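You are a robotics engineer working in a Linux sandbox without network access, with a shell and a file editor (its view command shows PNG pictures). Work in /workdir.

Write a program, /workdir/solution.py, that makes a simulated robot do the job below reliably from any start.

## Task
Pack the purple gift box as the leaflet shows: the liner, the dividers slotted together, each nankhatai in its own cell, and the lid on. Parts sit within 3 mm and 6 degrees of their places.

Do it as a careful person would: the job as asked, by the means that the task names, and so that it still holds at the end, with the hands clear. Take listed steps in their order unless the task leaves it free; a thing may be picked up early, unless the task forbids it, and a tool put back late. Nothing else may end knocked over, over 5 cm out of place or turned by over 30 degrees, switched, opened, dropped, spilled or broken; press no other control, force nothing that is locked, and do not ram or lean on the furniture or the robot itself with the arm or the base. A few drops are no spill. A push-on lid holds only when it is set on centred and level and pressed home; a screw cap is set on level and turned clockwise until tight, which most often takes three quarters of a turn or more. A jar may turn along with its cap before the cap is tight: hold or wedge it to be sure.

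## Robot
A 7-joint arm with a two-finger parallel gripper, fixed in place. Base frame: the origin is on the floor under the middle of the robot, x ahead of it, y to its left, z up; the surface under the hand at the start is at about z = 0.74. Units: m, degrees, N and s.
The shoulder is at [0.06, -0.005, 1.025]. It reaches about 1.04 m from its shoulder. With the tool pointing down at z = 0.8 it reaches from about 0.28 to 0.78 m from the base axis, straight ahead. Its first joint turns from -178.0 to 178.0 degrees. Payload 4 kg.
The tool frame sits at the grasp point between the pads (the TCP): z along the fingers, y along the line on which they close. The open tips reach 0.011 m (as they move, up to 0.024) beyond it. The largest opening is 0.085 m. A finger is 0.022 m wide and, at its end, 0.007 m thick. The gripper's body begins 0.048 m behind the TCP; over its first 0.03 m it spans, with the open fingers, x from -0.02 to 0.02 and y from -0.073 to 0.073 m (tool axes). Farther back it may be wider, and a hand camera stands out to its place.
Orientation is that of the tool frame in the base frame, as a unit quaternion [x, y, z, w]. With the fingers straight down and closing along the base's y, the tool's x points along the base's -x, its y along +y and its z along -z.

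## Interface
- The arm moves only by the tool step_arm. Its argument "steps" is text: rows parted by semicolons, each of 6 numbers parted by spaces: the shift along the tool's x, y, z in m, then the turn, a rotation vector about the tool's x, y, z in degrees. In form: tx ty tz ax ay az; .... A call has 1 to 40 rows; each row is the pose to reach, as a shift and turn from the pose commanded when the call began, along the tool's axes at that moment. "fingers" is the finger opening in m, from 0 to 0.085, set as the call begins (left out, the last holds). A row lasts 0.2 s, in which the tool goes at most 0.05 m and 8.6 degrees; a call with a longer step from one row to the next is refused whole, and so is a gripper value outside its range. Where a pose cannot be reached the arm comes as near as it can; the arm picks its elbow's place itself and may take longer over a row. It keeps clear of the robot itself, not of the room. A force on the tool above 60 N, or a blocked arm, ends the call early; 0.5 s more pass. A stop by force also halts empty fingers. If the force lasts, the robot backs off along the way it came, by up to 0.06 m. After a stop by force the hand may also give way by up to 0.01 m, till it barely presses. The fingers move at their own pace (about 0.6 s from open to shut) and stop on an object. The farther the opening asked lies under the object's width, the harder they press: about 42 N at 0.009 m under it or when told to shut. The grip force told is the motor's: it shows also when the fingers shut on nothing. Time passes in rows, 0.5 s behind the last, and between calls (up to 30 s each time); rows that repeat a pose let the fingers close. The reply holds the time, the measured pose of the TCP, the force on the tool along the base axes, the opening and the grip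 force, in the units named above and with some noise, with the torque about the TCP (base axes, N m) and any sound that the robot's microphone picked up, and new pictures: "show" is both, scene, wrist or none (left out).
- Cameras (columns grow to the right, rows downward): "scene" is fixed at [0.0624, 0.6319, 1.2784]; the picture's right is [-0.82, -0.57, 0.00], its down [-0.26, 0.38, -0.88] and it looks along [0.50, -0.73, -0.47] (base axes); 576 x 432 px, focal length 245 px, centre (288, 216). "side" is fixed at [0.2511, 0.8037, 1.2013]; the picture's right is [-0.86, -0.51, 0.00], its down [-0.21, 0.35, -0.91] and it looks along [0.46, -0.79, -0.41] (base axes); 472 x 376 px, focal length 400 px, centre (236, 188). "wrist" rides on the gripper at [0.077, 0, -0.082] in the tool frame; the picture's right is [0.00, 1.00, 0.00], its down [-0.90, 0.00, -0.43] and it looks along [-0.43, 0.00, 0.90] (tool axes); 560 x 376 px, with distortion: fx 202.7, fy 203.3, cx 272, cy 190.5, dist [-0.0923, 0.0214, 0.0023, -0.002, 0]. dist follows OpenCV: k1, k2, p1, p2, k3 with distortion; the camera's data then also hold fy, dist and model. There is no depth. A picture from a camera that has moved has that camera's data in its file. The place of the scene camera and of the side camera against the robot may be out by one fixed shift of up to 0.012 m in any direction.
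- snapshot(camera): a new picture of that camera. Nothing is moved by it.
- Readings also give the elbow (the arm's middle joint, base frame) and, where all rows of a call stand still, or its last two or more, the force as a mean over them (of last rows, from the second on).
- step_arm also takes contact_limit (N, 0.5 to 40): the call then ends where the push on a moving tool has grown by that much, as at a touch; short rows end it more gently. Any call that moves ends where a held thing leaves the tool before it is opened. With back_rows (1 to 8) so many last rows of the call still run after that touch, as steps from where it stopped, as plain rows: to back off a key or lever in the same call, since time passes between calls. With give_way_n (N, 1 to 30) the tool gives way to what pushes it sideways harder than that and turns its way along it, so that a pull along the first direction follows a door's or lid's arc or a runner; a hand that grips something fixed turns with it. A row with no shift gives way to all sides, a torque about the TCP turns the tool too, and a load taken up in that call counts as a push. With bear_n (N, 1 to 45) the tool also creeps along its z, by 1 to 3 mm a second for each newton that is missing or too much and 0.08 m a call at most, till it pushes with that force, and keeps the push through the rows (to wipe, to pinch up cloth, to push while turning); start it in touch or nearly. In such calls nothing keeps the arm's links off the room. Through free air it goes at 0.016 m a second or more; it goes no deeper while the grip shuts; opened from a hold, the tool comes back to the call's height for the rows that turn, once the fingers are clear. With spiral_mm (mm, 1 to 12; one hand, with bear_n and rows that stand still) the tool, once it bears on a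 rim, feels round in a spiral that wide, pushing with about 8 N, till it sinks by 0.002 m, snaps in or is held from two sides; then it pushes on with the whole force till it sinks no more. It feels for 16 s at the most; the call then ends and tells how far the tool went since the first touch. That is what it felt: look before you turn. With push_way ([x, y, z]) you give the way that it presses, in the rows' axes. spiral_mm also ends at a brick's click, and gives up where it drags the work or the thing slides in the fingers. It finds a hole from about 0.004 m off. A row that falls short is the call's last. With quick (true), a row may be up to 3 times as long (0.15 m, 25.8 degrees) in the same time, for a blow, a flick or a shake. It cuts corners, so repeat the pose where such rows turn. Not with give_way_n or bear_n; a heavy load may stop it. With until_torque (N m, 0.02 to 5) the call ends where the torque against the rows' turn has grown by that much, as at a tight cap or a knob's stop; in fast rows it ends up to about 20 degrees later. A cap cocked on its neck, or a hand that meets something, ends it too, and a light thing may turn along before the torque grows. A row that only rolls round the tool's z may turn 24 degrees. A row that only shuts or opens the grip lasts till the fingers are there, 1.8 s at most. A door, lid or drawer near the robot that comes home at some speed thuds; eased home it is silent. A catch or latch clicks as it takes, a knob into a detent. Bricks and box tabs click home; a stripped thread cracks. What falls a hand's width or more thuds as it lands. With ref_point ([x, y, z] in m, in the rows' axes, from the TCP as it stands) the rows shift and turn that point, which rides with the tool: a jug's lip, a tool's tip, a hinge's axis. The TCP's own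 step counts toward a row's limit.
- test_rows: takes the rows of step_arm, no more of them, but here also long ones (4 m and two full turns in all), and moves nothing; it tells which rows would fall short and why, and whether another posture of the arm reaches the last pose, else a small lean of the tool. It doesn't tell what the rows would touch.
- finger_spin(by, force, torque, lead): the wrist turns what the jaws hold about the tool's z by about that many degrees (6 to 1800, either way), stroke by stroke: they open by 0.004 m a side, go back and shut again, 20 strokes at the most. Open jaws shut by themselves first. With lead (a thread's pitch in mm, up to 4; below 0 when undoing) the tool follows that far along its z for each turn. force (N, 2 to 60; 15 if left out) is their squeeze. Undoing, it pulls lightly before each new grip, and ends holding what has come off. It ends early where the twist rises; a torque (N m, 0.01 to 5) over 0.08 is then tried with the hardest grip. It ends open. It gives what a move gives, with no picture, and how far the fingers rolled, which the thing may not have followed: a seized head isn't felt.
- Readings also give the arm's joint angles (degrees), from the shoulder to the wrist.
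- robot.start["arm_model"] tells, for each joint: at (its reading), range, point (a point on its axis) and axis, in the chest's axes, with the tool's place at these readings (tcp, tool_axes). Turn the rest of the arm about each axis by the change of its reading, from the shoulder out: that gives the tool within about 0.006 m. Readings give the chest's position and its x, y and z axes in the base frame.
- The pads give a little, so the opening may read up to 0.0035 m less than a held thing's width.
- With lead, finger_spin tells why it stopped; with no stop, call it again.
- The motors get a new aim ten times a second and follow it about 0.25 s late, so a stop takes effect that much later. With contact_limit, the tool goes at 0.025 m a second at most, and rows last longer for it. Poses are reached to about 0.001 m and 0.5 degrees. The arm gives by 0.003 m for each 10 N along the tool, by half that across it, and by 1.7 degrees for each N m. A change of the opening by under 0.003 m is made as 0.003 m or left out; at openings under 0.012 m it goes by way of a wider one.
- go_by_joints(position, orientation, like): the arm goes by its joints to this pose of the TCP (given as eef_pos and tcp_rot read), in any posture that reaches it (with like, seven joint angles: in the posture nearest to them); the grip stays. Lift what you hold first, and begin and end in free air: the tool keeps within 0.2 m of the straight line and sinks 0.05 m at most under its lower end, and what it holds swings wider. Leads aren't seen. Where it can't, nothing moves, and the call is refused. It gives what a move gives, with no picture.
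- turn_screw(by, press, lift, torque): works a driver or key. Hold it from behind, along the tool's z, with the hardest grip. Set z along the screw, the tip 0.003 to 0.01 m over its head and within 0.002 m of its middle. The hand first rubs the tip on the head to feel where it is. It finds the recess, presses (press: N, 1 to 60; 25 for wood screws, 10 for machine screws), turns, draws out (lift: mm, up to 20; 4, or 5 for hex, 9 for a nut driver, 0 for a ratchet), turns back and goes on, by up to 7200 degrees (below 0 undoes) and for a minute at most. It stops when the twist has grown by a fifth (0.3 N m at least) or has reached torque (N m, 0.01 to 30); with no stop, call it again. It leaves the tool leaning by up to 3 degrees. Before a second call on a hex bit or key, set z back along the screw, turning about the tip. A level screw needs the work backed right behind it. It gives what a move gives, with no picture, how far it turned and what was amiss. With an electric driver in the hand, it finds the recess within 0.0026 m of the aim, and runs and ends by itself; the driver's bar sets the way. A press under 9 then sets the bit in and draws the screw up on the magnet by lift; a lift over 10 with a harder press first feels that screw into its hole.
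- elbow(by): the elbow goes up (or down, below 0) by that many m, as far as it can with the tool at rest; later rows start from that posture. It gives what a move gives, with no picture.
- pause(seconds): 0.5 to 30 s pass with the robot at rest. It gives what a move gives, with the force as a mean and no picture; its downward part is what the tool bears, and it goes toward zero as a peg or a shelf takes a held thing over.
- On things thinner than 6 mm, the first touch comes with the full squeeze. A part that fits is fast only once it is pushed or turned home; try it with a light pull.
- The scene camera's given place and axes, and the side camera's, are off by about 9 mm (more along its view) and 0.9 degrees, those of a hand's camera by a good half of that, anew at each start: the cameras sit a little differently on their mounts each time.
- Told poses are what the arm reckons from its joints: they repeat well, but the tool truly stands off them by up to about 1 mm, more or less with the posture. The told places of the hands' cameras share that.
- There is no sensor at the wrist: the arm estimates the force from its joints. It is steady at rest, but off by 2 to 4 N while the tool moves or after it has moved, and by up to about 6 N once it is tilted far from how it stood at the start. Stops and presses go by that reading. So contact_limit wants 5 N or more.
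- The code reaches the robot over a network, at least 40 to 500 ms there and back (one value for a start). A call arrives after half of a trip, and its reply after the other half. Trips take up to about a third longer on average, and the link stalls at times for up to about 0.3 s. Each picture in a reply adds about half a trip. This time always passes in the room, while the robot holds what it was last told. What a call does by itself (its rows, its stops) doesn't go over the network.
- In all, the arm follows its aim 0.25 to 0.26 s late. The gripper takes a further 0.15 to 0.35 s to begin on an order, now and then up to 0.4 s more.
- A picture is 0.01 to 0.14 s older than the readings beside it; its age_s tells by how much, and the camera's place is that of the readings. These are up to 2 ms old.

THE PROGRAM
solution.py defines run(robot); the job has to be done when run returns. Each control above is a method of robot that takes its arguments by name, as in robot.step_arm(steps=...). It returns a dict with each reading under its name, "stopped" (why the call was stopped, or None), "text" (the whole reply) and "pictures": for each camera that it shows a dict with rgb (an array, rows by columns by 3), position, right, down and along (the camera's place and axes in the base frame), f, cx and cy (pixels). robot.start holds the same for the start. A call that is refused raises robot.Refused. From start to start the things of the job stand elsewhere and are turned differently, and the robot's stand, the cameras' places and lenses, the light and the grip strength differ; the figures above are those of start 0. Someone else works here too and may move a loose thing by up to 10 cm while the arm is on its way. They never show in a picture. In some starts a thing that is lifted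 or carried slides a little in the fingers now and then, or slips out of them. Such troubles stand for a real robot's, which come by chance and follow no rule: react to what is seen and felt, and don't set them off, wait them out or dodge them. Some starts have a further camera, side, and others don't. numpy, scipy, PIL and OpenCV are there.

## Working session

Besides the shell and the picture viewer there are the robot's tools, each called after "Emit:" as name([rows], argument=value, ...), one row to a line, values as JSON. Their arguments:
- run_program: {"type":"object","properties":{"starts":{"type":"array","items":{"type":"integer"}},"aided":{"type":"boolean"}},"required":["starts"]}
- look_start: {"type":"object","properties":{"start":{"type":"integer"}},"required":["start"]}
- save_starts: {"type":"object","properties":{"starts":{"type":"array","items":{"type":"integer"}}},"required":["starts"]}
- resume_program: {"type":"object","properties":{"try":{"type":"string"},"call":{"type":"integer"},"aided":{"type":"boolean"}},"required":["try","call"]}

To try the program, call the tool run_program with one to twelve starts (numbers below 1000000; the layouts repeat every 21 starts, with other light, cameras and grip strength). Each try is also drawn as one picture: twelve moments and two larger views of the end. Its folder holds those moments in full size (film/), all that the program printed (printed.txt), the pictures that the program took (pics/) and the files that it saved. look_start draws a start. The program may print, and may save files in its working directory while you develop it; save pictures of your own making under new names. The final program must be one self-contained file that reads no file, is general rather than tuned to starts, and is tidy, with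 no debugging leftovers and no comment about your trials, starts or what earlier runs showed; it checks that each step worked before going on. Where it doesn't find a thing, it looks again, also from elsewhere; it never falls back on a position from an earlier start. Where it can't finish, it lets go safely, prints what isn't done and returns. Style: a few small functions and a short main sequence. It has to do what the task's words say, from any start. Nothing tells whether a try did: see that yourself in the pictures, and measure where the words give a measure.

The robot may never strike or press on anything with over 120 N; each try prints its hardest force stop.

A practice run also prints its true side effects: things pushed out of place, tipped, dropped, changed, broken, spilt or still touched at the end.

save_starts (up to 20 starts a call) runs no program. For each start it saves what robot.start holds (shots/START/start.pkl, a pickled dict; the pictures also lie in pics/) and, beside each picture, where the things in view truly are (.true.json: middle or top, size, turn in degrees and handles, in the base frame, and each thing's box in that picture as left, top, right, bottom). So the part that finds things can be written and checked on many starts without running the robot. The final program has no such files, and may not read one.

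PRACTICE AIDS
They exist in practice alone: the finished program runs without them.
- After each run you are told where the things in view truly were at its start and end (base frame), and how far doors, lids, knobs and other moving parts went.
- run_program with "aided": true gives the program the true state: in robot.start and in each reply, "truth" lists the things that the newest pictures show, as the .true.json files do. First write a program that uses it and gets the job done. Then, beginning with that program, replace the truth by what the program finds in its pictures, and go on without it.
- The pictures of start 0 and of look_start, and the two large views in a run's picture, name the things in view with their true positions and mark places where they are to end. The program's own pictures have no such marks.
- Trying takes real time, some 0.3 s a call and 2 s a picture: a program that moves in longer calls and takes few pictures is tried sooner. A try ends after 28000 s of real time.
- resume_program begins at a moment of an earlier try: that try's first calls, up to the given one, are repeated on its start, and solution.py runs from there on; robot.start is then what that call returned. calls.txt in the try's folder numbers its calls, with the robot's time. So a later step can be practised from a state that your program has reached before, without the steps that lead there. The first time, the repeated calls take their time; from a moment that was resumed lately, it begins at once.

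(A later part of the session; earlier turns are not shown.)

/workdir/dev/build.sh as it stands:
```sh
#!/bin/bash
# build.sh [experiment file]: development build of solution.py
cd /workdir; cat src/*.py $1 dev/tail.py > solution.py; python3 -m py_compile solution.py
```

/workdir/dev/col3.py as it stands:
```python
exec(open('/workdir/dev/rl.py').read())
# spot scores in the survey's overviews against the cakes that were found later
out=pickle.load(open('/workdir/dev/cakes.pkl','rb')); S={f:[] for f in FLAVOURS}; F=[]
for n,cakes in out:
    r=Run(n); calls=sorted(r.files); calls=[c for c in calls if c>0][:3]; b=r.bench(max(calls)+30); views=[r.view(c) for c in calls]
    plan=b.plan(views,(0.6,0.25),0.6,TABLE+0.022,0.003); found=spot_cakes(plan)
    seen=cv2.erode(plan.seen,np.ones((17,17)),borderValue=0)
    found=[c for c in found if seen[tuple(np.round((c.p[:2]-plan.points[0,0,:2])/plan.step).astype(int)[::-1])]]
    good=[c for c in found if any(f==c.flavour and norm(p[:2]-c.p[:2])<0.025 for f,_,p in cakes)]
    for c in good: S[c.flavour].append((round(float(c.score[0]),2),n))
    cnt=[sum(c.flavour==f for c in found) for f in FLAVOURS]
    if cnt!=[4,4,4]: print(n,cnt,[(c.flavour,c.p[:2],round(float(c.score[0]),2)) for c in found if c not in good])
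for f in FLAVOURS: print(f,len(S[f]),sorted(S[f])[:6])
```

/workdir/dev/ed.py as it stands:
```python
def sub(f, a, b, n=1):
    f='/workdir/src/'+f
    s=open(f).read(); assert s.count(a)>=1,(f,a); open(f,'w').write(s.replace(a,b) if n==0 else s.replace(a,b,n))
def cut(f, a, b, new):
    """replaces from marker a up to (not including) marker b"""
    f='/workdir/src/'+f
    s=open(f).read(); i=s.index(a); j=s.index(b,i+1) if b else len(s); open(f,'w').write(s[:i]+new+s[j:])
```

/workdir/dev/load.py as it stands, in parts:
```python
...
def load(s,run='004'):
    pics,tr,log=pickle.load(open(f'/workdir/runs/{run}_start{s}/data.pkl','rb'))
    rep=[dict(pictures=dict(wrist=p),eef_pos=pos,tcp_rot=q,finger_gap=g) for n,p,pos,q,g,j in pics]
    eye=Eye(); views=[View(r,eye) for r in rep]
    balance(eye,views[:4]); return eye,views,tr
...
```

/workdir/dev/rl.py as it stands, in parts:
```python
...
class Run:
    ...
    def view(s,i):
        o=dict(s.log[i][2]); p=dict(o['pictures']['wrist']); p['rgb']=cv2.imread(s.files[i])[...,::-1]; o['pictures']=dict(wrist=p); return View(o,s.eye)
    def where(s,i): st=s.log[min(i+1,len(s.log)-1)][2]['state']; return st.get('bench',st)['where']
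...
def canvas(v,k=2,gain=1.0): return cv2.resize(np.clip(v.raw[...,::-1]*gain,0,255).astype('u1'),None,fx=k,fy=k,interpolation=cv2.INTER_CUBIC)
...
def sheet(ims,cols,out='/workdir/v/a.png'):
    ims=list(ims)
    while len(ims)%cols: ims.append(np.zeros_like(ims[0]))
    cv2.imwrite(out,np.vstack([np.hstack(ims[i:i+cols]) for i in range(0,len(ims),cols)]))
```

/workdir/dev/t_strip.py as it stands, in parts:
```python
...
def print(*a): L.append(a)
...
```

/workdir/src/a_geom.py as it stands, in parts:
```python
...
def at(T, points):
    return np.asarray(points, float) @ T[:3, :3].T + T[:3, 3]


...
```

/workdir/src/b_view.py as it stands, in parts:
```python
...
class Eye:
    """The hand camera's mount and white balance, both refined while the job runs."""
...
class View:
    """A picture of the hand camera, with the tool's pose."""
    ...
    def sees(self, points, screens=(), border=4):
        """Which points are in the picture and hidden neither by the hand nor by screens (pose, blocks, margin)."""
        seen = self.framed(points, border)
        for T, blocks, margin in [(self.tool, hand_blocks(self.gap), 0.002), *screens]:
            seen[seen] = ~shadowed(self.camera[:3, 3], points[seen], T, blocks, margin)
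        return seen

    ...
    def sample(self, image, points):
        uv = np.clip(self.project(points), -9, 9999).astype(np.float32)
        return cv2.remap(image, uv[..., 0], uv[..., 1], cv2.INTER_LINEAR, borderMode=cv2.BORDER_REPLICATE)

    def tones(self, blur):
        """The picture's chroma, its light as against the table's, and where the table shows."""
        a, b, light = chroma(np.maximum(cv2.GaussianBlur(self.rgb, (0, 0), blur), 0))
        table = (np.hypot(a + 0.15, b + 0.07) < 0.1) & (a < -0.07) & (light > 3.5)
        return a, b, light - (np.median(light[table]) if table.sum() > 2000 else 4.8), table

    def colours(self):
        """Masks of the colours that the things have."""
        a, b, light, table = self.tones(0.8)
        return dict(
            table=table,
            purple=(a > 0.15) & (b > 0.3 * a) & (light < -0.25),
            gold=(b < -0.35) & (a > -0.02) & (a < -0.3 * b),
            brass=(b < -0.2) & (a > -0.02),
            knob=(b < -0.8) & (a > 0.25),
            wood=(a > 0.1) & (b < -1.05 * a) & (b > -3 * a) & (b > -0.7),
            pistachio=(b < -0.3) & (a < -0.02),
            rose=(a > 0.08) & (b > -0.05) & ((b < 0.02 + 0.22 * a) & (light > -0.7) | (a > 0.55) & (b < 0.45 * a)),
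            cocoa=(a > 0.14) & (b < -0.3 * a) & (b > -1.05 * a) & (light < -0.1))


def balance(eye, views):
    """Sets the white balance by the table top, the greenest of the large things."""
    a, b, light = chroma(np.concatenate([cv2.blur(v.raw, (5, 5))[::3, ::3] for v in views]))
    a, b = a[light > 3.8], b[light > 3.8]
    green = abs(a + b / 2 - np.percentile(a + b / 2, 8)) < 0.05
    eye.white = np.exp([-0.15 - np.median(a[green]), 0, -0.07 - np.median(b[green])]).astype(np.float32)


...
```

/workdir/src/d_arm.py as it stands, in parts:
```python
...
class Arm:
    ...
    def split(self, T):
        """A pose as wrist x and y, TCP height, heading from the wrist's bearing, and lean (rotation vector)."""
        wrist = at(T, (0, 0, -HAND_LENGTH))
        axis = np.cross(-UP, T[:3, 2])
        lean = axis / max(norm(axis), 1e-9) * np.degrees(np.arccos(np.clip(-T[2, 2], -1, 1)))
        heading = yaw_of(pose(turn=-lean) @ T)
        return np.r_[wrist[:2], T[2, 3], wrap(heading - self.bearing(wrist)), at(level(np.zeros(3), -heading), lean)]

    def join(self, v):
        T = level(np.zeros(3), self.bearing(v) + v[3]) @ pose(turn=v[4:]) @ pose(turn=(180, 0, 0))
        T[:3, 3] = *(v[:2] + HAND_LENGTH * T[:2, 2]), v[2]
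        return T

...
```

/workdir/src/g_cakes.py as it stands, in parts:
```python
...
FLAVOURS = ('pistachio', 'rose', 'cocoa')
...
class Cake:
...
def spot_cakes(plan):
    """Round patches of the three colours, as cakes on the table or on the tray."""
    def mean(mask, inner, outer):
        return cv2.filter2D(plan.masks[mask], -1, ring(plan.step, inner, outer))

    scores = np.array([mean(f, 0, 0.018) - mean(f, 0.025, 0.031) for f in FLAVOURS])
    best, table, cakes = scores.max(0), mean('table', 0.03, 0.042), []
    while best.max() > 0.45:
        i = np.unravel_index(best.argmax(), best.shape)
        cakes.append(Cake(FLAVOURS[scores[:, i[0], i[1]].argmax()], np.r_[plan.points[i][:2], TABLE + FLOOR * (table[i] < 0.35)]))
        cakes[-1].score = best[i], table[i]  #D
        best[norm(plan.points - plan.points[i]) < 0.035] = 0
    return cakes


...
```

Emit:
save_starts(starts=[301,302,303,304,305,306,307,308,309,310,311,312,313,315,316,317,318,319,320,321])

```text
shots/301: start.pkl, pics/000_scene.true.json, pics/000_wrist.true.json, pics/000_side.true.json
shots/302: start.pkl, pics/000_scene.true.json, pics/000_wrist.true.json, pics/000_side.true.json
shots/303: start.pkl, pics/000_scene.true.json, pics/000_wrist.true.json, pics/000_side.true.json
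shots/304: start.pkl, pics/000_scene.true.json, pics/000_wrist.true.json, pics/000_side.true.json
shots/305: start.pkl, pics/000_scene.true.json, pics/000_wrist.true.json, pics/000_side.true.json
shots/306: start.pkl, pics/000_scene.true.json, pics/000_wrist.true.json, pics/000_side.true.json
shots/307: start.pkl, pics/000_scene.true.json, pics/000_wrist.true.json, pics/000_side.true.json
shots/308: start.pkl, pics/000_scene.true.json, pics/000_wrist.true.json, pics/000_side.true.json
shots/309: start.pkl, pics/000_scene.true.json, pics/000_wrist.true.json, pics/000_side.true.json
shots/310: start.pkl, pics/000_scene.true.json, pics/000_wrist.true.json, pics/000_side.true.json
shots/311: start.pkl, pics/000_scene.true.json, pics/000_wrist.true.json, pics/000_side.true.json
shots/312: start.pkl, pics/000_scene.true.json, pics/000_wrist.true.json, pics/000_side.true.json
shots/313: start.pkl, pics/000_scene.true.json, pics/000_wrist.true.json, pics/000_side.true.json
shots/315: start.pkl, pics/000_scene.true.json, pics/000_wrist.true.json, pics/000_side.true.json
shots/316: start.pkl, pics/000_scene.true.json, pics/000_wrist.true.json, pics/000_side.true.json
shots/317: start.pkl, pics/000_scene.true.json, pics/000_wrist.true.json, pics/000_side.true.json
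shots/318: start.pkl, pics/000_scene.true.json, pics/000_wrist.true.json, pics/000_side.true.json
shots/319: start.pkl, pics/000_scene.true.json, pics/000_wrist.true.json, pics/000_side.true.json
shots/320: start.pkl, pics/000_scene.true.json, pics/000_wrist.true.json, pics/000_side.true.json
shots/321: start.pkl, pics/000_scene.true.json, pics/000_wrist.true.json, pics/000_side.true.json
```

```bash
cd /workdir && cat > dev/col4.py <<'E'
exec(open('/workdir/dev/rl.py').read())
ims=[]
for a in sys.argv[1:]:
    r=Run(a.replace('/','_start')); calls=[c for c in sorted(r.files) if c>0][:2]
    for c in calls:
        v=r.view(c); m=v.colours(); im=canvas(v,1); o=(im*0.35).astype('u1')
        for k,col in dict(pistachio=(0,255,0),rose=(255,0,255),cocoa=(0,128,255),purple=(160,0,0),table=(70,70,70)).items(): o[m[k]]=col
        cv2.putText(im,f'{a}:{c}',(4,14),0,0.5,(0,0,255),1)
    ims+=[im,o]
sheet(ims,4)
E
python3 dev/col4.py 042/178 042/168 042/180 043/191; grep -h "  cake \[" runs/04[23]*/notes.txt | sed 's/.*((\([0-9.e-]*\)), .*/\1/' | sort -n | head -20 | tr '\n' ' '
```

```text
0.46889332 0.5047126 0.523381 0.5438664 0.5443395 0.5561568 0.59829235 0.7677752 0.80311066 0.84196705 0.85389185 0.85953623 0.8609697 0.86105037 0.86120266 0.86237633 0.8653687 0.86776084 0.8680655 0.8681461 
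```

View /workdir/v/a.png

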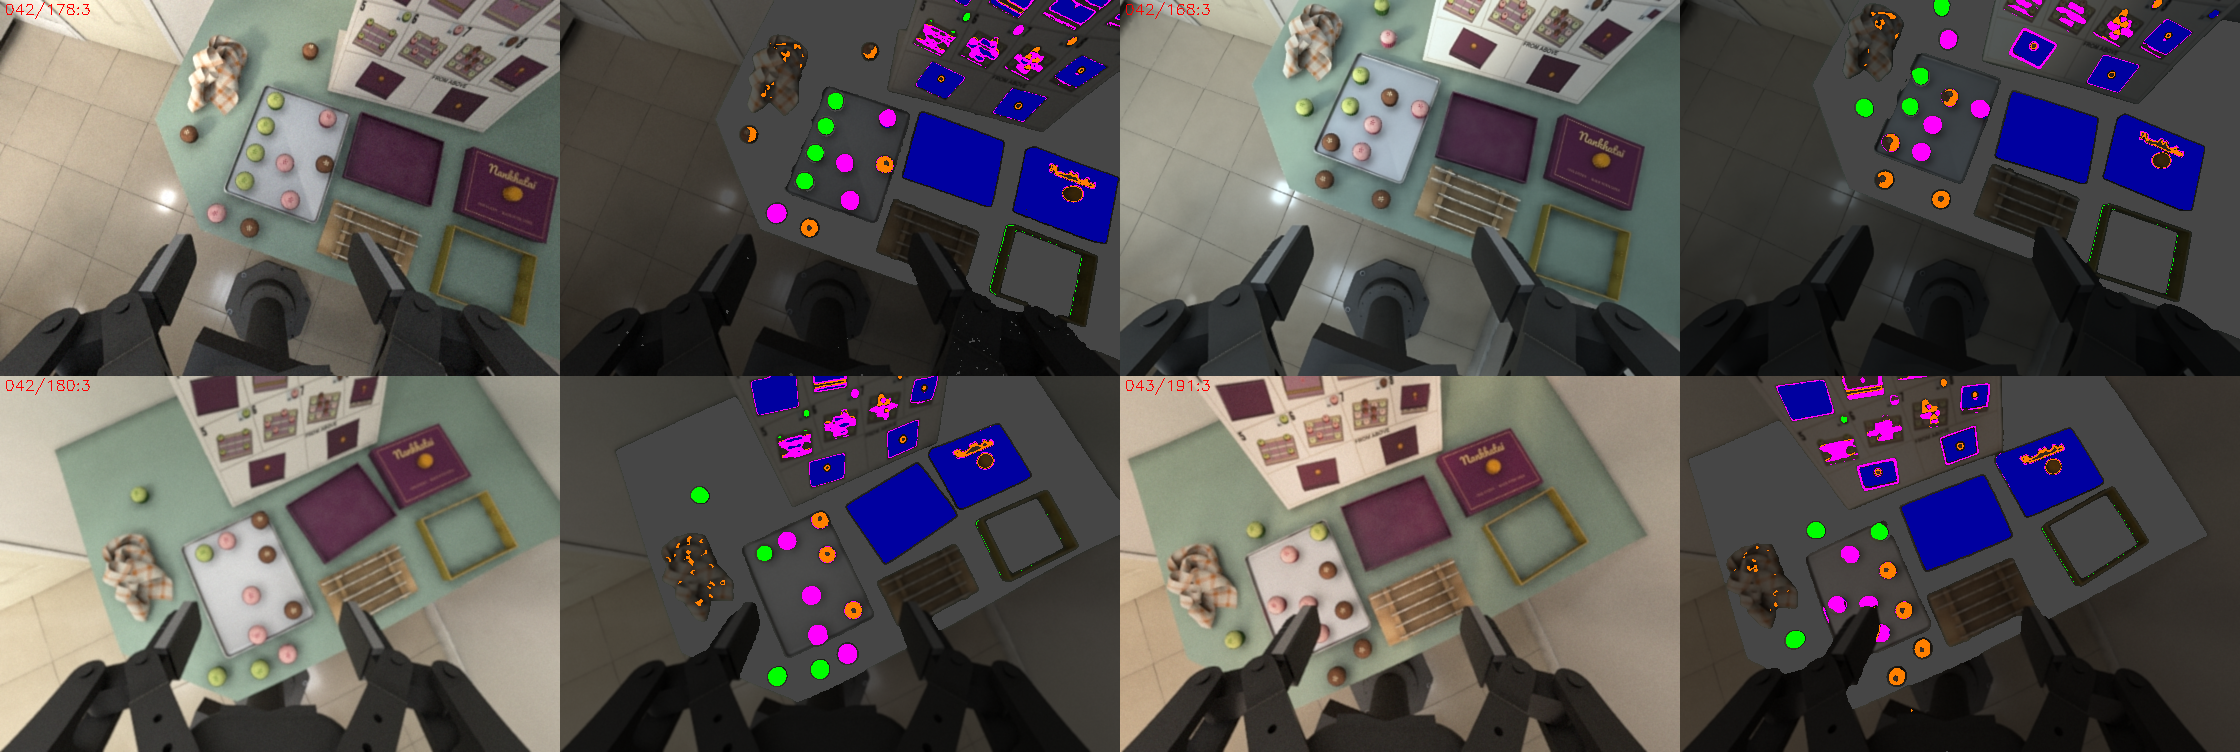

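```bash
cd /workdir && cat > dev/col5.py <<'E'
exec(open('/workdir/dev/rl.py').read())
out=pickle.load(open('/workdir/dev/cakes.pkl','rb'))
g=np.array([[(r*np.cos(t),r*np.sin(t),-0.004) for t in np.linspace(0,6.28,16)] for r in (0.009,0.012,0.015)])
gw=np.array([[(x,y,0.006) for x in np.linspace(-.095,.095,30)] for y in np.linspace(-.06,.06,20)])
rows={f:[] for f in FLAVOURS+('wood',)}
for n,cakes in out:
    r=Run(n); calls=[c for c in sorted(r.files) if c>0][:3]; W=r.where(35); P={f:[] for f in rows}
    for c in calls:
        v=r.view(c); a,b,l,t=v.tones(0.8); m=v.colours()
        for f,_,p in cakes:
            if v.sees(p+g).all() and v.sample(m[f].astype('f4'),p+g).mean()>0.3: P[f].append(np.stack([v.sample(x,p+g).ravel() for x in (a,b,l)],1))
        k=v.sees(at(W['rack'],gw)); P['wood'].append(np.stack([v.sample(x,at(W['rack'],gw))[k] for x in (a,b,l)],1))
    for f in rows:
        if P[f]:
            A=np.concatenate(P[f]); A=np.c_[A,A[:,1]/A[:,0]]
            if f=='wood': A=A[A[:,0]>0.1]
            rows[f].append((n,np.percentile(A,(10,50,90),axis=0)))
for f in rows:
    print(f)
    for j,name in enumerate(('a','b','l','b/a')):
        lo=sorted((x[1][0,j],x[0][9:]) for x in rows[f]); hi=sorted((x[1][2,j],x[0][9:]) for x in rows[f]); md=sorted(x[1][1,j] for x in rows[f])
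        print('  ',name,'p10:',' '.join('%.2f(%s)'%x for x in lo[:3]),'med %.2f %.2f %.2f'%(md[0],md[len(md)//2],md[-1]),'p90:',' '.join('%.2f(%s)'%x for x in hi[-3:]))
E
OMP_NUM_THREADS=1 python3 dev/col5.py
```

```text
pistachio
   a p10: -0.12(174) -0.11(154) -0.11(174) med -0.09 -0.08 -0.05 p90: -0.04(160) -0.04(154) -0.03(168)
   b p10: -0.52(156) -0.52(186) -0.51(170) med -0.49 -0.47 -0.44 p90: -0.30(153) -0.29(148) -0.24(174)
   l p10: -0.05(178) -0.05(168) -0.04(174) med 0.15 0.22 0.36 p90: 0.56(174) 0.56(156) 0.74(168)
   b/a p10: 2.31(174) 3.17(174) 3.31(153) med 5.19 5.59 8.52 p90: 11.25(160) 11.45(154) 17.22(168)
rose
   a p10: 0.10(191) 0.10(154) 0.11(160) med 0.18 0.25 0.27 p90: 0.29(170) 0.29(190) 0.29(168)
   b p10: -0.03(160) -0.02(168) -0.02(186) med -0.01 0.01 0.02 p90: 0.02(184) 0.03(178) 0.03(190)
   l p10: -0.20(178) -0.13(168) -0.10(191) med 0.05 0.12 0.26 p90: 0.41(174) 0.43(160) 0.50(168)
   b/a p10: -0.23(160) -0.15(154) -0.10(168) med -0.06 0.04 0.08 p90: 0.11(190) 0.12(178) 0.14(196)
cocoa
   a p10: 0.11(148) 0.12(199) 0.13(166) med 0.27 0.30 0.33 p90: 0.36(190) 0.37(168) 0.37(154)
   b p10: -0.31(154) -0.31(156) -0.30(168) med -0.26 -0.24 -0.20 p90: -0.11(148) -0.11(153) -0.10(174)
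   l p10: -0.80(160) -0.77(170) -0.73(176) med -0.61 -0.50 -0.36 p90: -0.12(174) 0.01(168) 0.05(178)
   b/a p10: -1.45(199) -1.40(178) -1.22(187) med -0.87 -0.81 -0.75 p90: -0.61(174) -0.59(148) -0.58(153)
wood
   a p10: 0.11(168) 0.11(153) 0.11(148) med 0.13 0.15 0.18 p90: 0.20(176) 0.21(186) 0.21(154)
   b p10: -0.33(154) -0.31(186) -0.31(158) med -0.27 -0.23 -0.20 p90: -0.15(190) -0.15(148) -0.15(153)
   l p10: -0.60(156) -0.55(176) -0.54(170) med -0.42 -0.27 -0.17 p90: 0.04(178) 0.11(186) 0.13(154)
   b/a p10: -2.00(160) -1.91(178) -1.84(179) med -1.77 -1.57 -1.36 p90: -1.29(153) -1.22(176) -1.11(190)
```

```bash
cd /workdir && cat > /tmp/e.py <<'E'
exec(open('/workdir/dev/ed.py').read())
sub('b_view.py',"cocoa=(a > 0.14) & (b < -0.3 * a) & (b > -1.05 * a) & (light < -0.1))","cocoa=(a > 0.16) & (b < -0.35 * a) & (b > -1.15 * a) & (light < 0.25))")
sub('b_view.py',"pistachio=(b < -0.3) & (a < -0.02),","pistachio=(b < -0.28) & (a < 0.02),")
sub('g_cakes.py',"best.max() > 0.45","best.max() > 0.3")
E
python3 /tmp/e.py;  OMP_NUM_THREADS=1 python3 dev/col3.py | cut -c1-250; grep -n "'pistachio'\|'rose'\|'cocoa'\|'wood'\|'gold'\|'brass'" src/*.py | cut -c1-170
```

```text
033_start147 [4, 4, 6] [('rose', array([0.885, 0.313]), 0.89), ('cocoa', array([ 0.816, -0.23 ]), 0.4), ('cocoa', array([ 0.816, -0.311]), 0.36)]
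033_start148 [4, 4, 6] [('cocoa', array([ 0.81 , -0.221]), 0.44), ('cocoa', array([ 0.81 , -0.302]), 0.36)]
033_start149 [4, 4, 6] [('cocoa', array([0.849, 0.094]), 0.39), ('cocoa', array([0.906, 0.034]), 0.33), ('cocoa', array([0.879, 0.058]), 0.31)]
033_start151 [4, 4, 5] [('cocoa', array([ 0.717, -0.326]), 0.31)]
033_start153 [4, 4, 5] [('cocoa', array([ 0.768, -0.281]), 0.47)]
033_start154 [4, 4, 5] [('cocoa', array([ 0.72 , -0.293]), 0.4)]
033_start156 [2, 4, 6] [('cocoa', array([0.903, 0.559]), 0.37), ('cocoa', array([0.939, 0.556]), 0.3)]
033_start158 [4, 3, 4] []
035_start159 [2, 4, 6] [('cocoa', array([ 0.972, -0.107]), 0.34), ('cocoa', array([ 0.921, -0.05 ]), 0.32)]
035_start160 [4, 4, 5] [('cocoa', array([ 0.918, -0.047]), 0.4), ('cocoa', array([ 0.969, -0.107]), 0.33), ('cocoa', array([0.444, 0.502]), 0.3)]
035_start161 [4, 4, 6] [('cocoa', array([ 0.993, -0.119]), 0.33), ('cocoa', array([ 1.041, -0.179]), 0.32)]
035_start164 [4, 4, 6] [('cocoa', array([ 0.72 , -0.182]), 0.35), ('cocoa', array([ 0.711, -0.266]), 0.34)]
035_start165 [4, 4, 8] [('cocoa', array([ 0.918, -0.047]), 0.48), ('cocoa', array([ 0.972, -0.107]), 0.35), ('cocoa', array([ 0.948, -0.08 ]), 0.32), ('cocoa', array([0.396, 0.514]), 0.3)]
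041_start169 [4, 4, 7] [('cocoa', array([ 0.81 , -0.302]), 0.35), ('cocoa', array([ 0.81 , -0.266]), 0.32), ('cocoa', array([ 0.813, -0.221]), 0.31)]
041_start170 [4, 4, 8] [('cocoa', array([0.348, 0.607]), 0.42), ('cocoa', array([0.348, 0.664]), 0.37), ('cocoa', array([0.903, 0.034]), 0.34), ('cocoa', array([0.285, 0.583]), 0.32), ('cocoa', array([0.876, 0.061]), 0.31)]
041_start174 [4, 4, 5] [('rose', array([0.453, 0.322]), 0.99), ('rose', array([0.669, 0.211]), 0.97), ('rose', array([0.6  , 0.211]), 0.97), ('rose', array([0.519, 0.172]), 0.97), ('cocoa', array([0.6  , 0.142]), 0.91), ('cocoa', array([0.522, 0.244]
041_start175 [4, 3, 5] [('cocoa', array([ 0.72 , -0.293]), 0.33)]
041_start177 [3, 4, 7] [('cocoa', array([0.903, 0.559]), 0.43), ('cocoa', array([0.858, 0.562]), 0.37), ('cocoa', array([0.939, 0.556]), 0.32)]
042_start168 [4, 4, 8] [('rose', array([0.879, 0.31 ]), 0.76), ('cocoa', array([ 0.816, -0.23 ]), 0.39), ('cocoa', array([0.834, 0.49 ]), 0.38), ('cocoa', array([ 0.813, -0.314]), 0.33), ('cocoa', array([0.858, 0.445]), 0.3)]
042_start174 [4, 4, 5] [('cocoa', array([ 0.765, -0.281]), 0.43)]
042_start180 [2, 3, 7] [('cocoa', array([ 0.921, -0.047]), 0.46), ('cocoa', array([ 0.951, -0.083]), 0.39), ('cocoa', array([ 0.978, -0.107]), 0.32)]
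042_start181 [4, 4, 7] [('cocoa', array([ 0.921, -0.05 ]), 0.32), ('cocoa', array([ 0.969, -0.11 ]), 0.32), ('cocoa', array([ 0.948, -0.08 ]), 0.31)]
042_start182 [4, 4, 5] [('cocoa', array([ 1.02 , -0.152]), 0.34)]
042_start185 [4, 4, 5] [('cocoa', array([ 0.717, -0.179]), 0.47), ('cocoa', array([ 0.711, -0.266]), 0.35)]
042_start186 [4, 4, 7] [('cocoa', array([ 0.918, -0.047]), 0.46), ('cocoa', array([ 0.948, -0.083]), 0.37), ('cocoa', array([ 0.975, -0.107]), 0.34)]
043_start189 [4, 4, 6] [('rose', array([0.888, 0.313]), 0.93), ('cocoa', array([ 0.816, -0.314]), 0.39), ('cocoa', array([ 0.819, -0.233]), 0.35)]
043_start190 [4, 4, 5] [('cocoa', array([ 0.81 , -0.302]), 0.34)]
043_start191 [4, 3, 6] [('rose', array([0.474, 0.412]), 0.98), ('cocoa', array([0.339, 0.178]), 0.93), ('cocoa', array([0.471, 0.313]), 0.92), ('cocoa', array([0.402, 0.244]), 0.89), ('cocoa', array([0.846, 0.094]), 0.43), ('cocoa', array([0.903, 0.0
043_start195 [4, 4, 5] [('cocoa', array([ 0.768, -0.281]), 0.41)]
043_start196 [4, 4, 5] [('rose', array([0.387, 0.286]), 1.0), ('cocoa', array([0.495, 0.148]), 0.94), ('cocoa', array([0.552, 0.139]), 0.91), ('cocoa', array([0.696, 0.145]), 0.9), ('cocoa', array([0.621, 0.139]), 0.9), ('cocoa', array([ 0.723, -0.29
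043_start197 [3, 4, 4] []
043_start198 [3, 4, 6] [('cocoa', array([0.903, 0.559]), 0.38), ('cocoa', array([0.939, 0.556]), 0.34)]
043_start200 [4, 3, 4] []
pistachio 203 [(0.76, '042_start168'), (0.78, '043_start189'), (0.8, '033_start147'), (0.81, '043_start192'), (0.82, '033_start150'), (0.84, '041_start171')]
rose 194 [(0.83, '035_start160'), (0.85, '033_start154'), (0.85, '043_start193'), (0.86, '033_start151'), (0.88, '041_start172'), (0.89, '033_start155')]
cocoa 191 [(0.84, '035_start166'), (0.85, '035_start161'), (0.85, '035_start165'), (0.86, '035_start166'), (0.86, '041_start173'), (0.86, '042_start179')]
src/b_view.py:158:            'liner': (LINER, 0.5, [(m['brass'], -0.007, 0.004, 1), (m['brass'], -1, -0.025, -1)]),
src/b_view.py:159:            'rack': (RACK, 0.4, [(m['wood'], -1, 0, 1), (m['wood'], 0.004, 0.016, -1), (m['table'], 0.004, 0.016, 0.2)]),
src/e_bench.py:87:        bare = plan.masks['table'] + plan.masks['gold']
src/g_cakes.py:4:FLAVOURS = ('pistachio', 'rose', 'cocoa')
src/g_cakes.py:104:    other = ~(colours['table'] | colours['pistachio'] | colours['rose'] | colours['purple'])
```

Emit:
save_starts(starts=[322,323,324,325,326,327,328,329,330,331,332,333,334,336,337,338,339,340,341,342])

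```text
shots/322: start.pkl, pics/000_scene.true.json, pics/000_wrist.true.json, pics/000_side.true.json
shots/323: start.pkl, pics/000_scene.true.json, pics/000_wrist.true.json, pics/000_side.true.json
shots/324: start.pkl, pics/000_scene.true.json, pics/000_wrist.true.json, pics/000_side.true.json
shots/325: start.pkl, pics/000_scene.true.json, pics/000_wrist.true.json, pics/000_side.true.json
shots/326: start.pkl, pics/000_scene.true.json, pics/000_wrist.true.json, pics/000_side.true.json
shots/327: start.pkl, pics/000_scene.true.json, pics/000_wrist.true.json, pics/000_side.true.json
shots/328: start.pkl, pics/000_scene.true.json, pics/000_wrist.true.json, pics/000_side.true.json
shots/329: start.pkl, pics/000_scene.true.json, pics/000_wrist.true.json, pics/000_side.true.json
shots/330: start.pkl, pics/000_scene.true.json, pics/000_wrist.true.json, pics/000_side.true.json
shots/331: start.pkl, pics/000_scene.true.json, pics/000_wrist.true.json, pics/000_side.true.json
shots/332: start.pkl, pics/000_scene.true.json, pics/000_wrist.true.json, pics/000_side.true.json
shots/333: start.pkl, pics/000_scene.true.json, pics/000_wrist.true.json, pics/000_side.true.json
shots/334: start.pkl, pics/000_scene.true.json, pics/000_wrist.true.json, pics/000_side.true.json
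shots/336: start.pkl, pics/000_scene.true.json, pics/000_wrist.true.json, pics/000_side.true.json
shots/337: start.pkl, pics/000_scene.true.json, pics/000_wrist.true.json, pics/000_side.true.json
shots/338: start.pkl, pics/000_scene.true.json, pics/000_wrist.true.json, pics/000_side.true.json
shots/339: start.pkl, pics/000_scene.true.json, pics/000_wrist.true.json, pics/000_side.true.json
shots/340: start.pkl, pics/000_scene.true.json, pics/000_wrist.true.json, pics/000_side.true.json
shots/341: start.pkl, pics/000_scene.true.json, pics/000_wrist.true.json, pics/000_side.true.json
shots/342: start.pkl, pics/000_scene.true.json, pics/000_wrist.true.json, pics/000_side.true.json
```

Emit:
save_starts(starts=[343,344,345,346,347,348,349,350,351,352,353,354,355,357,358,359,360,361,362,363])

```text
shots/343: start.pkl, pics/000_scene.true.json, pics/000_wrist.true.json, pics/000_side.true.json
shots/344: start.pkl, pics/000_scene.true.json, pics/000_wrist.true.json, pics/000_side.true.json
shots/345: start.pkl, pics/000_scene.true.json, pics/000_wrist.true.json, pics/000_side.true.json
shots/346: start.pkl, pics/000_scene.true.json, pics/000_wrist.true.json, pics/000_side.true.json
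shots/347: start.pkl, pics/000_scene.true.json, pics/000_wrist.true.json, pics/000_side.true.json
shots/348: start.pkl, pics/000_scene.true.json, pics/000_wrist.true.json, pics/000_side.true.json
shots/349: start.pkl, pics/000_scene.true.json, pics/000_wrist.true.json, pics/000_side.true.json
shots/350: start.pkl, pics/000_scene.true.json, pics/000_wrist.true.json, pics/000_side.true.json
shots/351: start.pkl, pics/000_scene.true.json, pics/000_wrist.true.json, pics/000_side.true.json
shots/352: start.pkl, pics/000_scene.true.json, pics/000_wrist.true.json, pics/000_side.true.json
shots/353: start.pkl, pics/000_scene.true.json, pics/000_wrist.true.json, pics/000_side.true.json
shots/354: start.pkl, pics/000_scene.true.json, pics/000_wrist.true.json, pics/000_side.true.json
shots/355: start.pkl, pics/000_scene.true.json, pics/000_wrist.true.json, pics/000_side.true.json
shots/357: start.pkl, pics/000_scene.true.json, pics/000_wrist.true.json, pics/000_side.true.json
shots/358: start.pkl, pics/000_scene.true.json, pics/000_wrist.true.json, pics/000_side.true.json
shots/359: start.pkl, pics/000_scene.true.json, pics/000_wrist.true.json, pics/000_side.true.json
shots/360: start.pkl, pics/000_scene.true.json, pics/000_wrist.true.json, pics/000_side.true.json
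shots/361: start.pkl, pics/000_scene.true.json, pics/000_wrist.true.json, pics/000_side.true.json
shots/362: start.pkl, pics/000_scene.true.json, pics/000_wrist.true.json, pics/000_side.true.json
shots/363: start.pkl, pics/000_scene.true.json, pics/000_wrist.true.json, pics/000_side.true.json
```

Emit:
save_starts(starts=[364,365,366,367,368,369,370,371,372,373,374,375,376,378,379,380,381,382,383,384])

```text
shots/364: start.pkl, pics/000_scene.true.json, pics/000_wrist.true.json, pics/000_side.true.json
shots/365: start.pkl, pics/000_scene.true.json, pics/000_wrist.true.json, pics/000_side.true.json
shots/366: start.pkl, pics/000_scene.true.json, pics/000_wrist.true.json, pics/000_side.true.json
shots/367: start.pkl, pics/000_scene.true.json, pics/000_wrist.true.json, pics/000_side.true.json
shots/368: start.pkl, pics/000_scene.true.json, pics/000_wrist.true.json, pics/000_side.true.json
shots/369: start.pkl, pics/000_scene.true.json, pics/000_wrist.true.json, pics/000_side.true.json
shots/370: start.pkl, pics/000_scene.true.json, pics/000_wrist.true.json, pics/000_side.true.json
shots/371: start.pkl, pics/000_scene.true.json, pics/000_wrist.true.json, pics/000_side.true.json
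shots/372: start.pkl, pics/000_scene.true.json, pics/000_wrist.true.json, pics/000_side.true.json
shots/373: start.pkl, pics/000_scene.true.json, pics/000_wrist.true.json, pics/000_side.true.json
shots/374: start.pkl, pics/000_scene.true.json, pics/000_wrist.true.json, pics/000_side.true.json
shots/375: start.pkl, pics/000_scene.true.json, pics/000_wrist.true.json, pics/000_side.true.json
shots/376: start.pkl, pics/000_scene.true.json, pics/000_wrist.true.json, pics/000_side.true.json
shots/378: start.pkl, pics/000_scene.true.json, pics/000_wrist.true.json, pics/000_side.true.json
shots/379: start.pkl, pics/000_scene.true.json, pics/000_wrist.true.json, pics/000_side.true.json
shots/380: start.pkl, pics/000_scene.true.json, pics/000_wrist.true.json, pics/000_side.true.json
shots/381: start.pkl, pics/000_scene.true.json, pics/000_wrist.true.json, pics/000_side.true.json
shots/382: start.pkl, pics/000_scene.true.json, pics/000_wrist.true.json, pics/000_side.true.json
shots/383: start.pkl, pics/000_scene.true.json, pics/000_wrist.true.json, pics/000_side.true.json
shots/384: start.pkl, pics/000_scene.true.json, pics/000_wrist.true.json, pics/000_side.true.json
```

Emit:
save_starts(starts=[385,386,387,388,389,390,391,392,393,394,395,396,397,399,400,401,402,403,404,405])

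```text
shots/385: start.pkl, pics/000_scene.true.json, pics/000_wrist.true.json, pics/000_side.true.json
shots/386: start.pkl, pics/000_scene.true.json, pics/000_wrist.true.json, pics/000_side.true.json
shots/387: start.pkl, pics/000_scene.true.json, pics/000_wrist.true.json, pics/000_side.true.json
shots/388: start.pkl, pics/000_scene.true.json, pics/000_wrist.true.json, pics/000_side.true.json
shots/389: start.pkl, pics/000_scene.true.json, pics/000_wrist.true.json, pics/000_side.true.json
shots/390: start.pkl, pics/000_scene.true.json, pics/000_wrist.true.json, pics/000_side.true.json
shots/391: start.pkl, pics/000_scene.true.json, pics/000_wrist.true.json, pics/000_side.true.json
shots/392: start.pkl, pics/000_scene.true.json, pics/000_wrist.true.json, pics/000_side.true.json
shots/393: start.pkl, pics/000_scene.true.json, pics/000_wrist.true.json, pics/000_side.true.json
shots/394: start.pkl, pics/000_scene.true.json, pics/000_wrist.true.json, pics/000_side.true.json
shots/395: start.pkl, pics/000_scene.true.json, pics/000_wrist.true.json, pics/000_side.true.json
shots/396: start.pkl, pics/000_scene.true.json, pics/000_wrist.true.json, pics/000_side.true.json
shots/397: start.pkl, pics/000_scene.true.json, pics/000_wrist.true.json, pics/000_side.true.json
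shots/399: start.pkl, pics/000_scene.true.json, pics/000_wrist.true.json, pics/000_side.true.json
shots/400: start.pkl, pics/000_scene.true.json, pics/000_wrist.true.json, pics/000_side.true.json
shots/401: start.pkl, pics/000_scene.true.json, pics/000_wrist.true.json, pics/000_side.true.json
shots/402: start.pkl, pics/000_scene.true.json, pics/000_wrist.true.json, pics/000_side.true.json
shots/403: start.pkl, pics/000_scene.true.json, pics/000_wrist.true.json, pics/000_side.true.json
shots/404: start.pkl, pics/000_scene.true.json, pics/000_wrist.true.json, pics/000_side.true.json
shots/405: start.pkl, pics/000_scene.true.json, pics/000_wrist.true.json, pics/000_side.true.json
```

Emit:
save_starts(starts=[406,407,408,409,410,411,412,413,414,415,416,417,418,420,421,422,423,424,425,426])

```text
shots/406: start.pkl, pics/000_scene.true.json, pics/000_wrist.true.json, pics/000_side.true.json
shots/407: start.pkl, pics/000_scene.true.json, pics/000_wrist.true.json, pics/000_side.true.json
shots/408: start.pkl, pics/000_scene.true.json, pics/000_wrist.true.json, pics/000_side.true.json
shots/409: start.pkl, pics/000_scene.true.json, pics/000_wrist.true.json, pics/000_side.true.json
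shots/410: start.pkl, pics/000_scene.true.json, pics/000_wrist.true.json, pics/000_side.true.json
shots/411: start.pkl, pics/000_scene.true.json, pics/000_wrist.true.json, pics/000_side.true.json
shots/412: start.pkl, pics/000_scene.true.json, pics/000_wrist.true.json, pics/000_side.true.json
shots/413: start.pkl, pics/000_scene.true.json, pics/000_wrist.true.json, pics/000_side.true.json
shots/414: start.pkl, pics/000_scene.true.json, pics/000_wrist.true.json, pics/000_side.true.json
shots/415: start.pkl, pics/000_scene.true.json, pics/000_wrist.true.json, pics/000_side.true.json
shots/416: start.pkl, pics/000_scene.true.json, pics/000_wrist.true.json, pics/000_side.true.json
shots/417: start.pkl, pics/000_scene.true.json, pics/000_wrist.true.json, pics/000_side.true.json
shots/418: start.pkl, pics/000_scene.true.json, pics/000_wrist.true.json, pics/000_side.true.json
shots/420: start.pkl, pics/000_scene.true.json, pics/000_wrist.true.json, pics/000_side.true.json
shots/421: start.pkl, pics/000_scene.true.json, pics/000_wrist.true.json, pics/000_side.true.json
shots/422: start.pkl, pics/000_scene.true.json, pics/000_wrist.true.json, pics/000_side.true.json
shots/423: start.pkl, pics/000_scene.true.json, pics/000_wrist.true.json, pics/000_side.true.json
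shots/424: start.pkl, pics/000_scene.true.json, pics/000_wrist.true.json, pics/000_side.true.json
shots/425: start.pkl, pics/000_scene.true.json, pics/000_wrist.true.json, pics/000_side.true.json
shots/426: start.pkl, pics/000_scene.true.json, pics/000_wrist.true.json, pics/000_side.true.json
```

Emit:
save_starts(starts=[427,428,429,430,431,432,433,434,435,436,437,438,439,441,442,443,444,445,446,447])

```text
shots/427: start.pkl, pics/000_scene.true.json, pics/000_wrist.true.json, pics/000_side.true.json
shots/428: start.pkl, pics/000_scene.true.json, pics/000_wrist.true.json, pics/000_side.true.json
shots/429: start.pkl, pics/000_scene.true.json, pics/000_wrist.true.json, pics/000_side.true.json
shots/430: start.pkl, pics/000_scene.true.json, pics/000_wrist.true.json, pics/000_side.true.json
shots/431: start.pkl, pics/000_scene.true.json, pics/000_wrist.true.json, pics/000_side.true.json
shots/432: start.pkl, pics/000_scene.true.json, pics/000_wrist.true.json, pics/000_side.true.json
shots/433: start.pkl, pics/000_scene.true.json, pics/000_wrist.true.json, pics/000_side.true.json
shots/434: start.pkl, pics/000_scene.true.json, pics/000_wrist.true.json, pics/000_side.true.json
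shots/435: start.pkl, pics/000_scene.true.json, pics/000_wrist.true.json, pics/000_side.true.json
shots/436: start.pkl, pics/000_scene.true.json, pics/000_wrist.true.json, pics/000_side.true.json
shots/437: start.pkl, pics/000_scene.true.json, pics/000_wrist.true.json, pics/000_side.true.json
shots/438: start.pkl, pics/000_scene.true.json, pics/000_wrist.true.json, pics/000_side.true.json
shots/439: start.pkl, pics/000_scene.true.json, pics/000_wrist.true.json, pics/000_side.true.json
shots/441: start.pkl, pics/000_scene.true.json, pics/000_wrist.true.json, pics/000_side.true.json
shots/442: start.pkl, pics/000_scene.true.json, pics/000_wrist.true.json, pics/000_side.true.json
shots/443: start.pkl, pics/000_scene.true.json, pics/000_wrist.true.json, pics/000_side.true.json
shots/444: start.pkl, pics/000_scene.true.json, pics/000_wrist.true.json, pics/000_side.true.json
shots/445: start.pkl, pics/000_scene.true.json, pics/000_wrist.true.json, pics/000_side.true.json
shots/446: start.pkl, pics/000_scene.true.json, pics/000_wrist.true.json, pics/000_side.true.json
shots/447: start.pkl, pics/000_scene.true.json, pics/000_wrist.true.json, pics/000_side.true.json
```

Emit:
save_starts(starts=[448,449,450,451,452,453,454,455,456,457,458,459,460,462,463,464,465,466,467,468])

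```text
shots/448: start.pkl, pics/000_scene.true.json, pics/000_wrist.true.json, pics/000_side.true.json
shots/449: start.pkl, pics/000_scene.true.json, pics/000_wrist.true.json, pics/000_side.true.json
shots/450: start.pkl, pics/000_scene.true.json, pics/000_wrist.true.json, pics/000_side.true.json
shots/451: start.pkl, pics/000_scene.true.json, pics/000_wrist.true.json, pics/000_side.true.json
shots/452: start.pkl, pics/000_scene.true.json, pics/000_wrist.true.json, pics/000_side.true.json
shots/453: start.pkl, pics/000_scene.true.json, pics/000_wrist.true.json, pics/000_side.true.json
shots/454: start.pkl, pics/000_scene.true.json, pics/000_wrist.true.json, pics/000_side.true.json
shots/455: start.pkl, pics/000_scene.true.json, pics/000_wrist.true.json, pics/000_side.true.json
shots/456: start.pkl, pics/000_scene.true.json, pics/000_wrist.true.json, pics/000_side.true.json
shots/457: start.pkl, pics/000_scene.true.json, pics/000_wrist.true.json, pics/000_side.true.json
shots/458: start.pkl, pics/000_scene.true.json, pics/000_wrist.true.json, pics/000_side.true.json
shots/459: start.pkl, pics/000_scene.true.json, pics/000_wrist.true.json, pics/000_side.true.json
shots/460: start.pkl, pics/000_scene.true.json, pics/000_wrist.true.json, pics/000_side.true.json
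shots/462: start.pkl, pics/000_scene.true.json, pics/000_wrist.true.json, pics/000_side.true.json
shots/463: start.pkl, pics/000_scene.true.json, pics/000_wrist.true.json, pics/000_side.true.json
shots/464: start.pkl, pics/000_scene.true.json, pics/000_wrist.true.json, pics/000_side.true.json
shots/465: start.pkl, pics/000_scene.true.json, pics/000_wrist.true.json, pics/000_side.true.json
shots/466: start.pkl, pics/000_scene.true.json, pics/000_wrist.true.json, pics/000_side.true.json
shots/467: start.pkl, pics/000_scene.true.json, pics/000_wrist.true.json, pics/000_side.true.json
shots/468: start.pkl, pics/000_scene.true.json, pics/000_wrist.true.json, pics/000_side.true.json
```

```bash
cd /workdir && sed -i 's/best.max() > 0.3:/best.max() > 0.55:/' src/g_cakes.py && cat > dev/ext.py <<'E'
exec(open('/workdir/dev/rl.py').read())
R=[]
for d in sorted(glob.glob('/workdir/shots/[34]??')):
    s=pickle.load(open(d+'/start.pkl','rb')); v=View(s,Eye()); n=int(d[-3:])
    balance(v.eye,[v]); a,b,l,t=v.tones(0.8); g=v.raw[...,1]
    t=cv2.erode(t.astype('u1'),np.ones((7,7)))>0
    if t.sum()<500: print(n,'little table',t.sum()); continue
    noise=np.std((g-cv2.GaussianBlur(g,(0,0),2))[t])/np.median(g[t])
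    lg=np.log(g+6); gx=lambda s_:np.hypot(*np.gradient(cv2.GaussianBlur(lg,(0,0),s_)))
    g1,g2=gx(0.5),gx(2); k=g2>np.percentile(g2,99); sharp=np.percentile(g1[k],80)/np.percentile(g2[k],80)
    sc=s['pictures']['scene']['rgb'].astype('f4')
    p=s['pictures']['wrist']
    R.append((n,np.median(g[t]),np.log(v.eye.white[0]),np.log(v.eye.white[2]),noise,sharp,np.percentile(lg[t],95)-np.percentile(lg[t],5),(v.raw.max(-1)>250).mean(),p['f'],p['cx'],p['cy'],p['dist'][0],np.percentile(a[t],95)-np.percentile(a[t],5),np.median(g[-30:,250:300])/np.median(g[t])))
R=np.array(R); np.save('/workdir/dev/ext.npy',R)
for j,name in enumerate('light red blue noise sharp range clip f cx cy k1 arange hand'.split(),1):
    o=R[np.argsort(R[:,j])]; print(name.ljust(6),' '.join('%.3g(%d)'%(x[j],x[0]) for x in o[:3]),'| %.3g |'%o[len(o)//2,j],' '.join('%.3g(%d)'%(x[j],x[0]) for x in o[-3:]))
E
OMP_NUM_THREADS=1 python3 dev/ext.py
```

```text
light  92(352) 98(323) 98(347) | 126 | 160(375) 162(452) 163(317)
red    -0.143(454) -0.0974(431) -0.0936(310) | -0.0304 | 0.0701(351) 0.0897(350) 0.185(326)
blue   -0.0919(350) -0.0867(326) -0.0239(423) | 0.0392 | 0.103(348) 0.106(324) 0.129(454)
noise  0.00748(408) 0.00792(413) 0.00864(455) | 0.0141 | 0.0225(337) 0.024(339) 0.0242(353)
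sharp  1.79(422) 1.83(346) 1.86(458) | 2.32 | 2.82(424) 2.85(452) 2.88(467)
range  0.226(412) 0.243(317) 0.251(366) | 0.416 | 0.602(400) 0.608(332) 0.625(446)
clip   0(302) 0(303) 0(307) | 0 | 0.0407(468) 0.0741(413) 0.138(399)
f      203(301) 203(302) 203(303) | 203 | 203(466) 203(467) 203(468)
cx     272(301) 272(302) 272(303) | 272 | 272(466) 272(467) 272(468)
cy     190(301) 190(302) 190(303) | 190 | 190(466) 190(467) 190(468)
k1     -0.0923(301) -0.0923(302) -0.0923(303) | -0.0923 | -0.0923(466) -0.0923(467) -0.0923(468)
arange 0.0144(378) 0.0155(368) 0.0156(450) | 0.0282 | 0.0799(373) 0.0828(392) 0.0855(431)
hand   0.172(343) 0.185(339) 0.189(330) | 0.256 | 1.27(319) 1.3(301) 1.38(351)
```

```bash
cd /workdir && python3 -c "
import cv2,numpy as np
L=[352,323,317,452,454,326,350,353,339,422,346,467,446,332,399,413,431,392,351,343]
ims=[]
for n in L:
    im=cv2.resize(cv2.imread(f'shots/{n}/pics/000_wrist.png'),None,fx=.6,fy=.6,interpolation=cv2.INTER_AREA); cv2.putText(im,str(n),(4,14),0,0.5,(0,0,255),1); ims.append(im)
cv2.imwrite('v/a.png',np.vstack([np.hstack(ims[i:i+5]) for i in range(0,20,5)]))"; dev/build.sh
```

```text
(no output)
```

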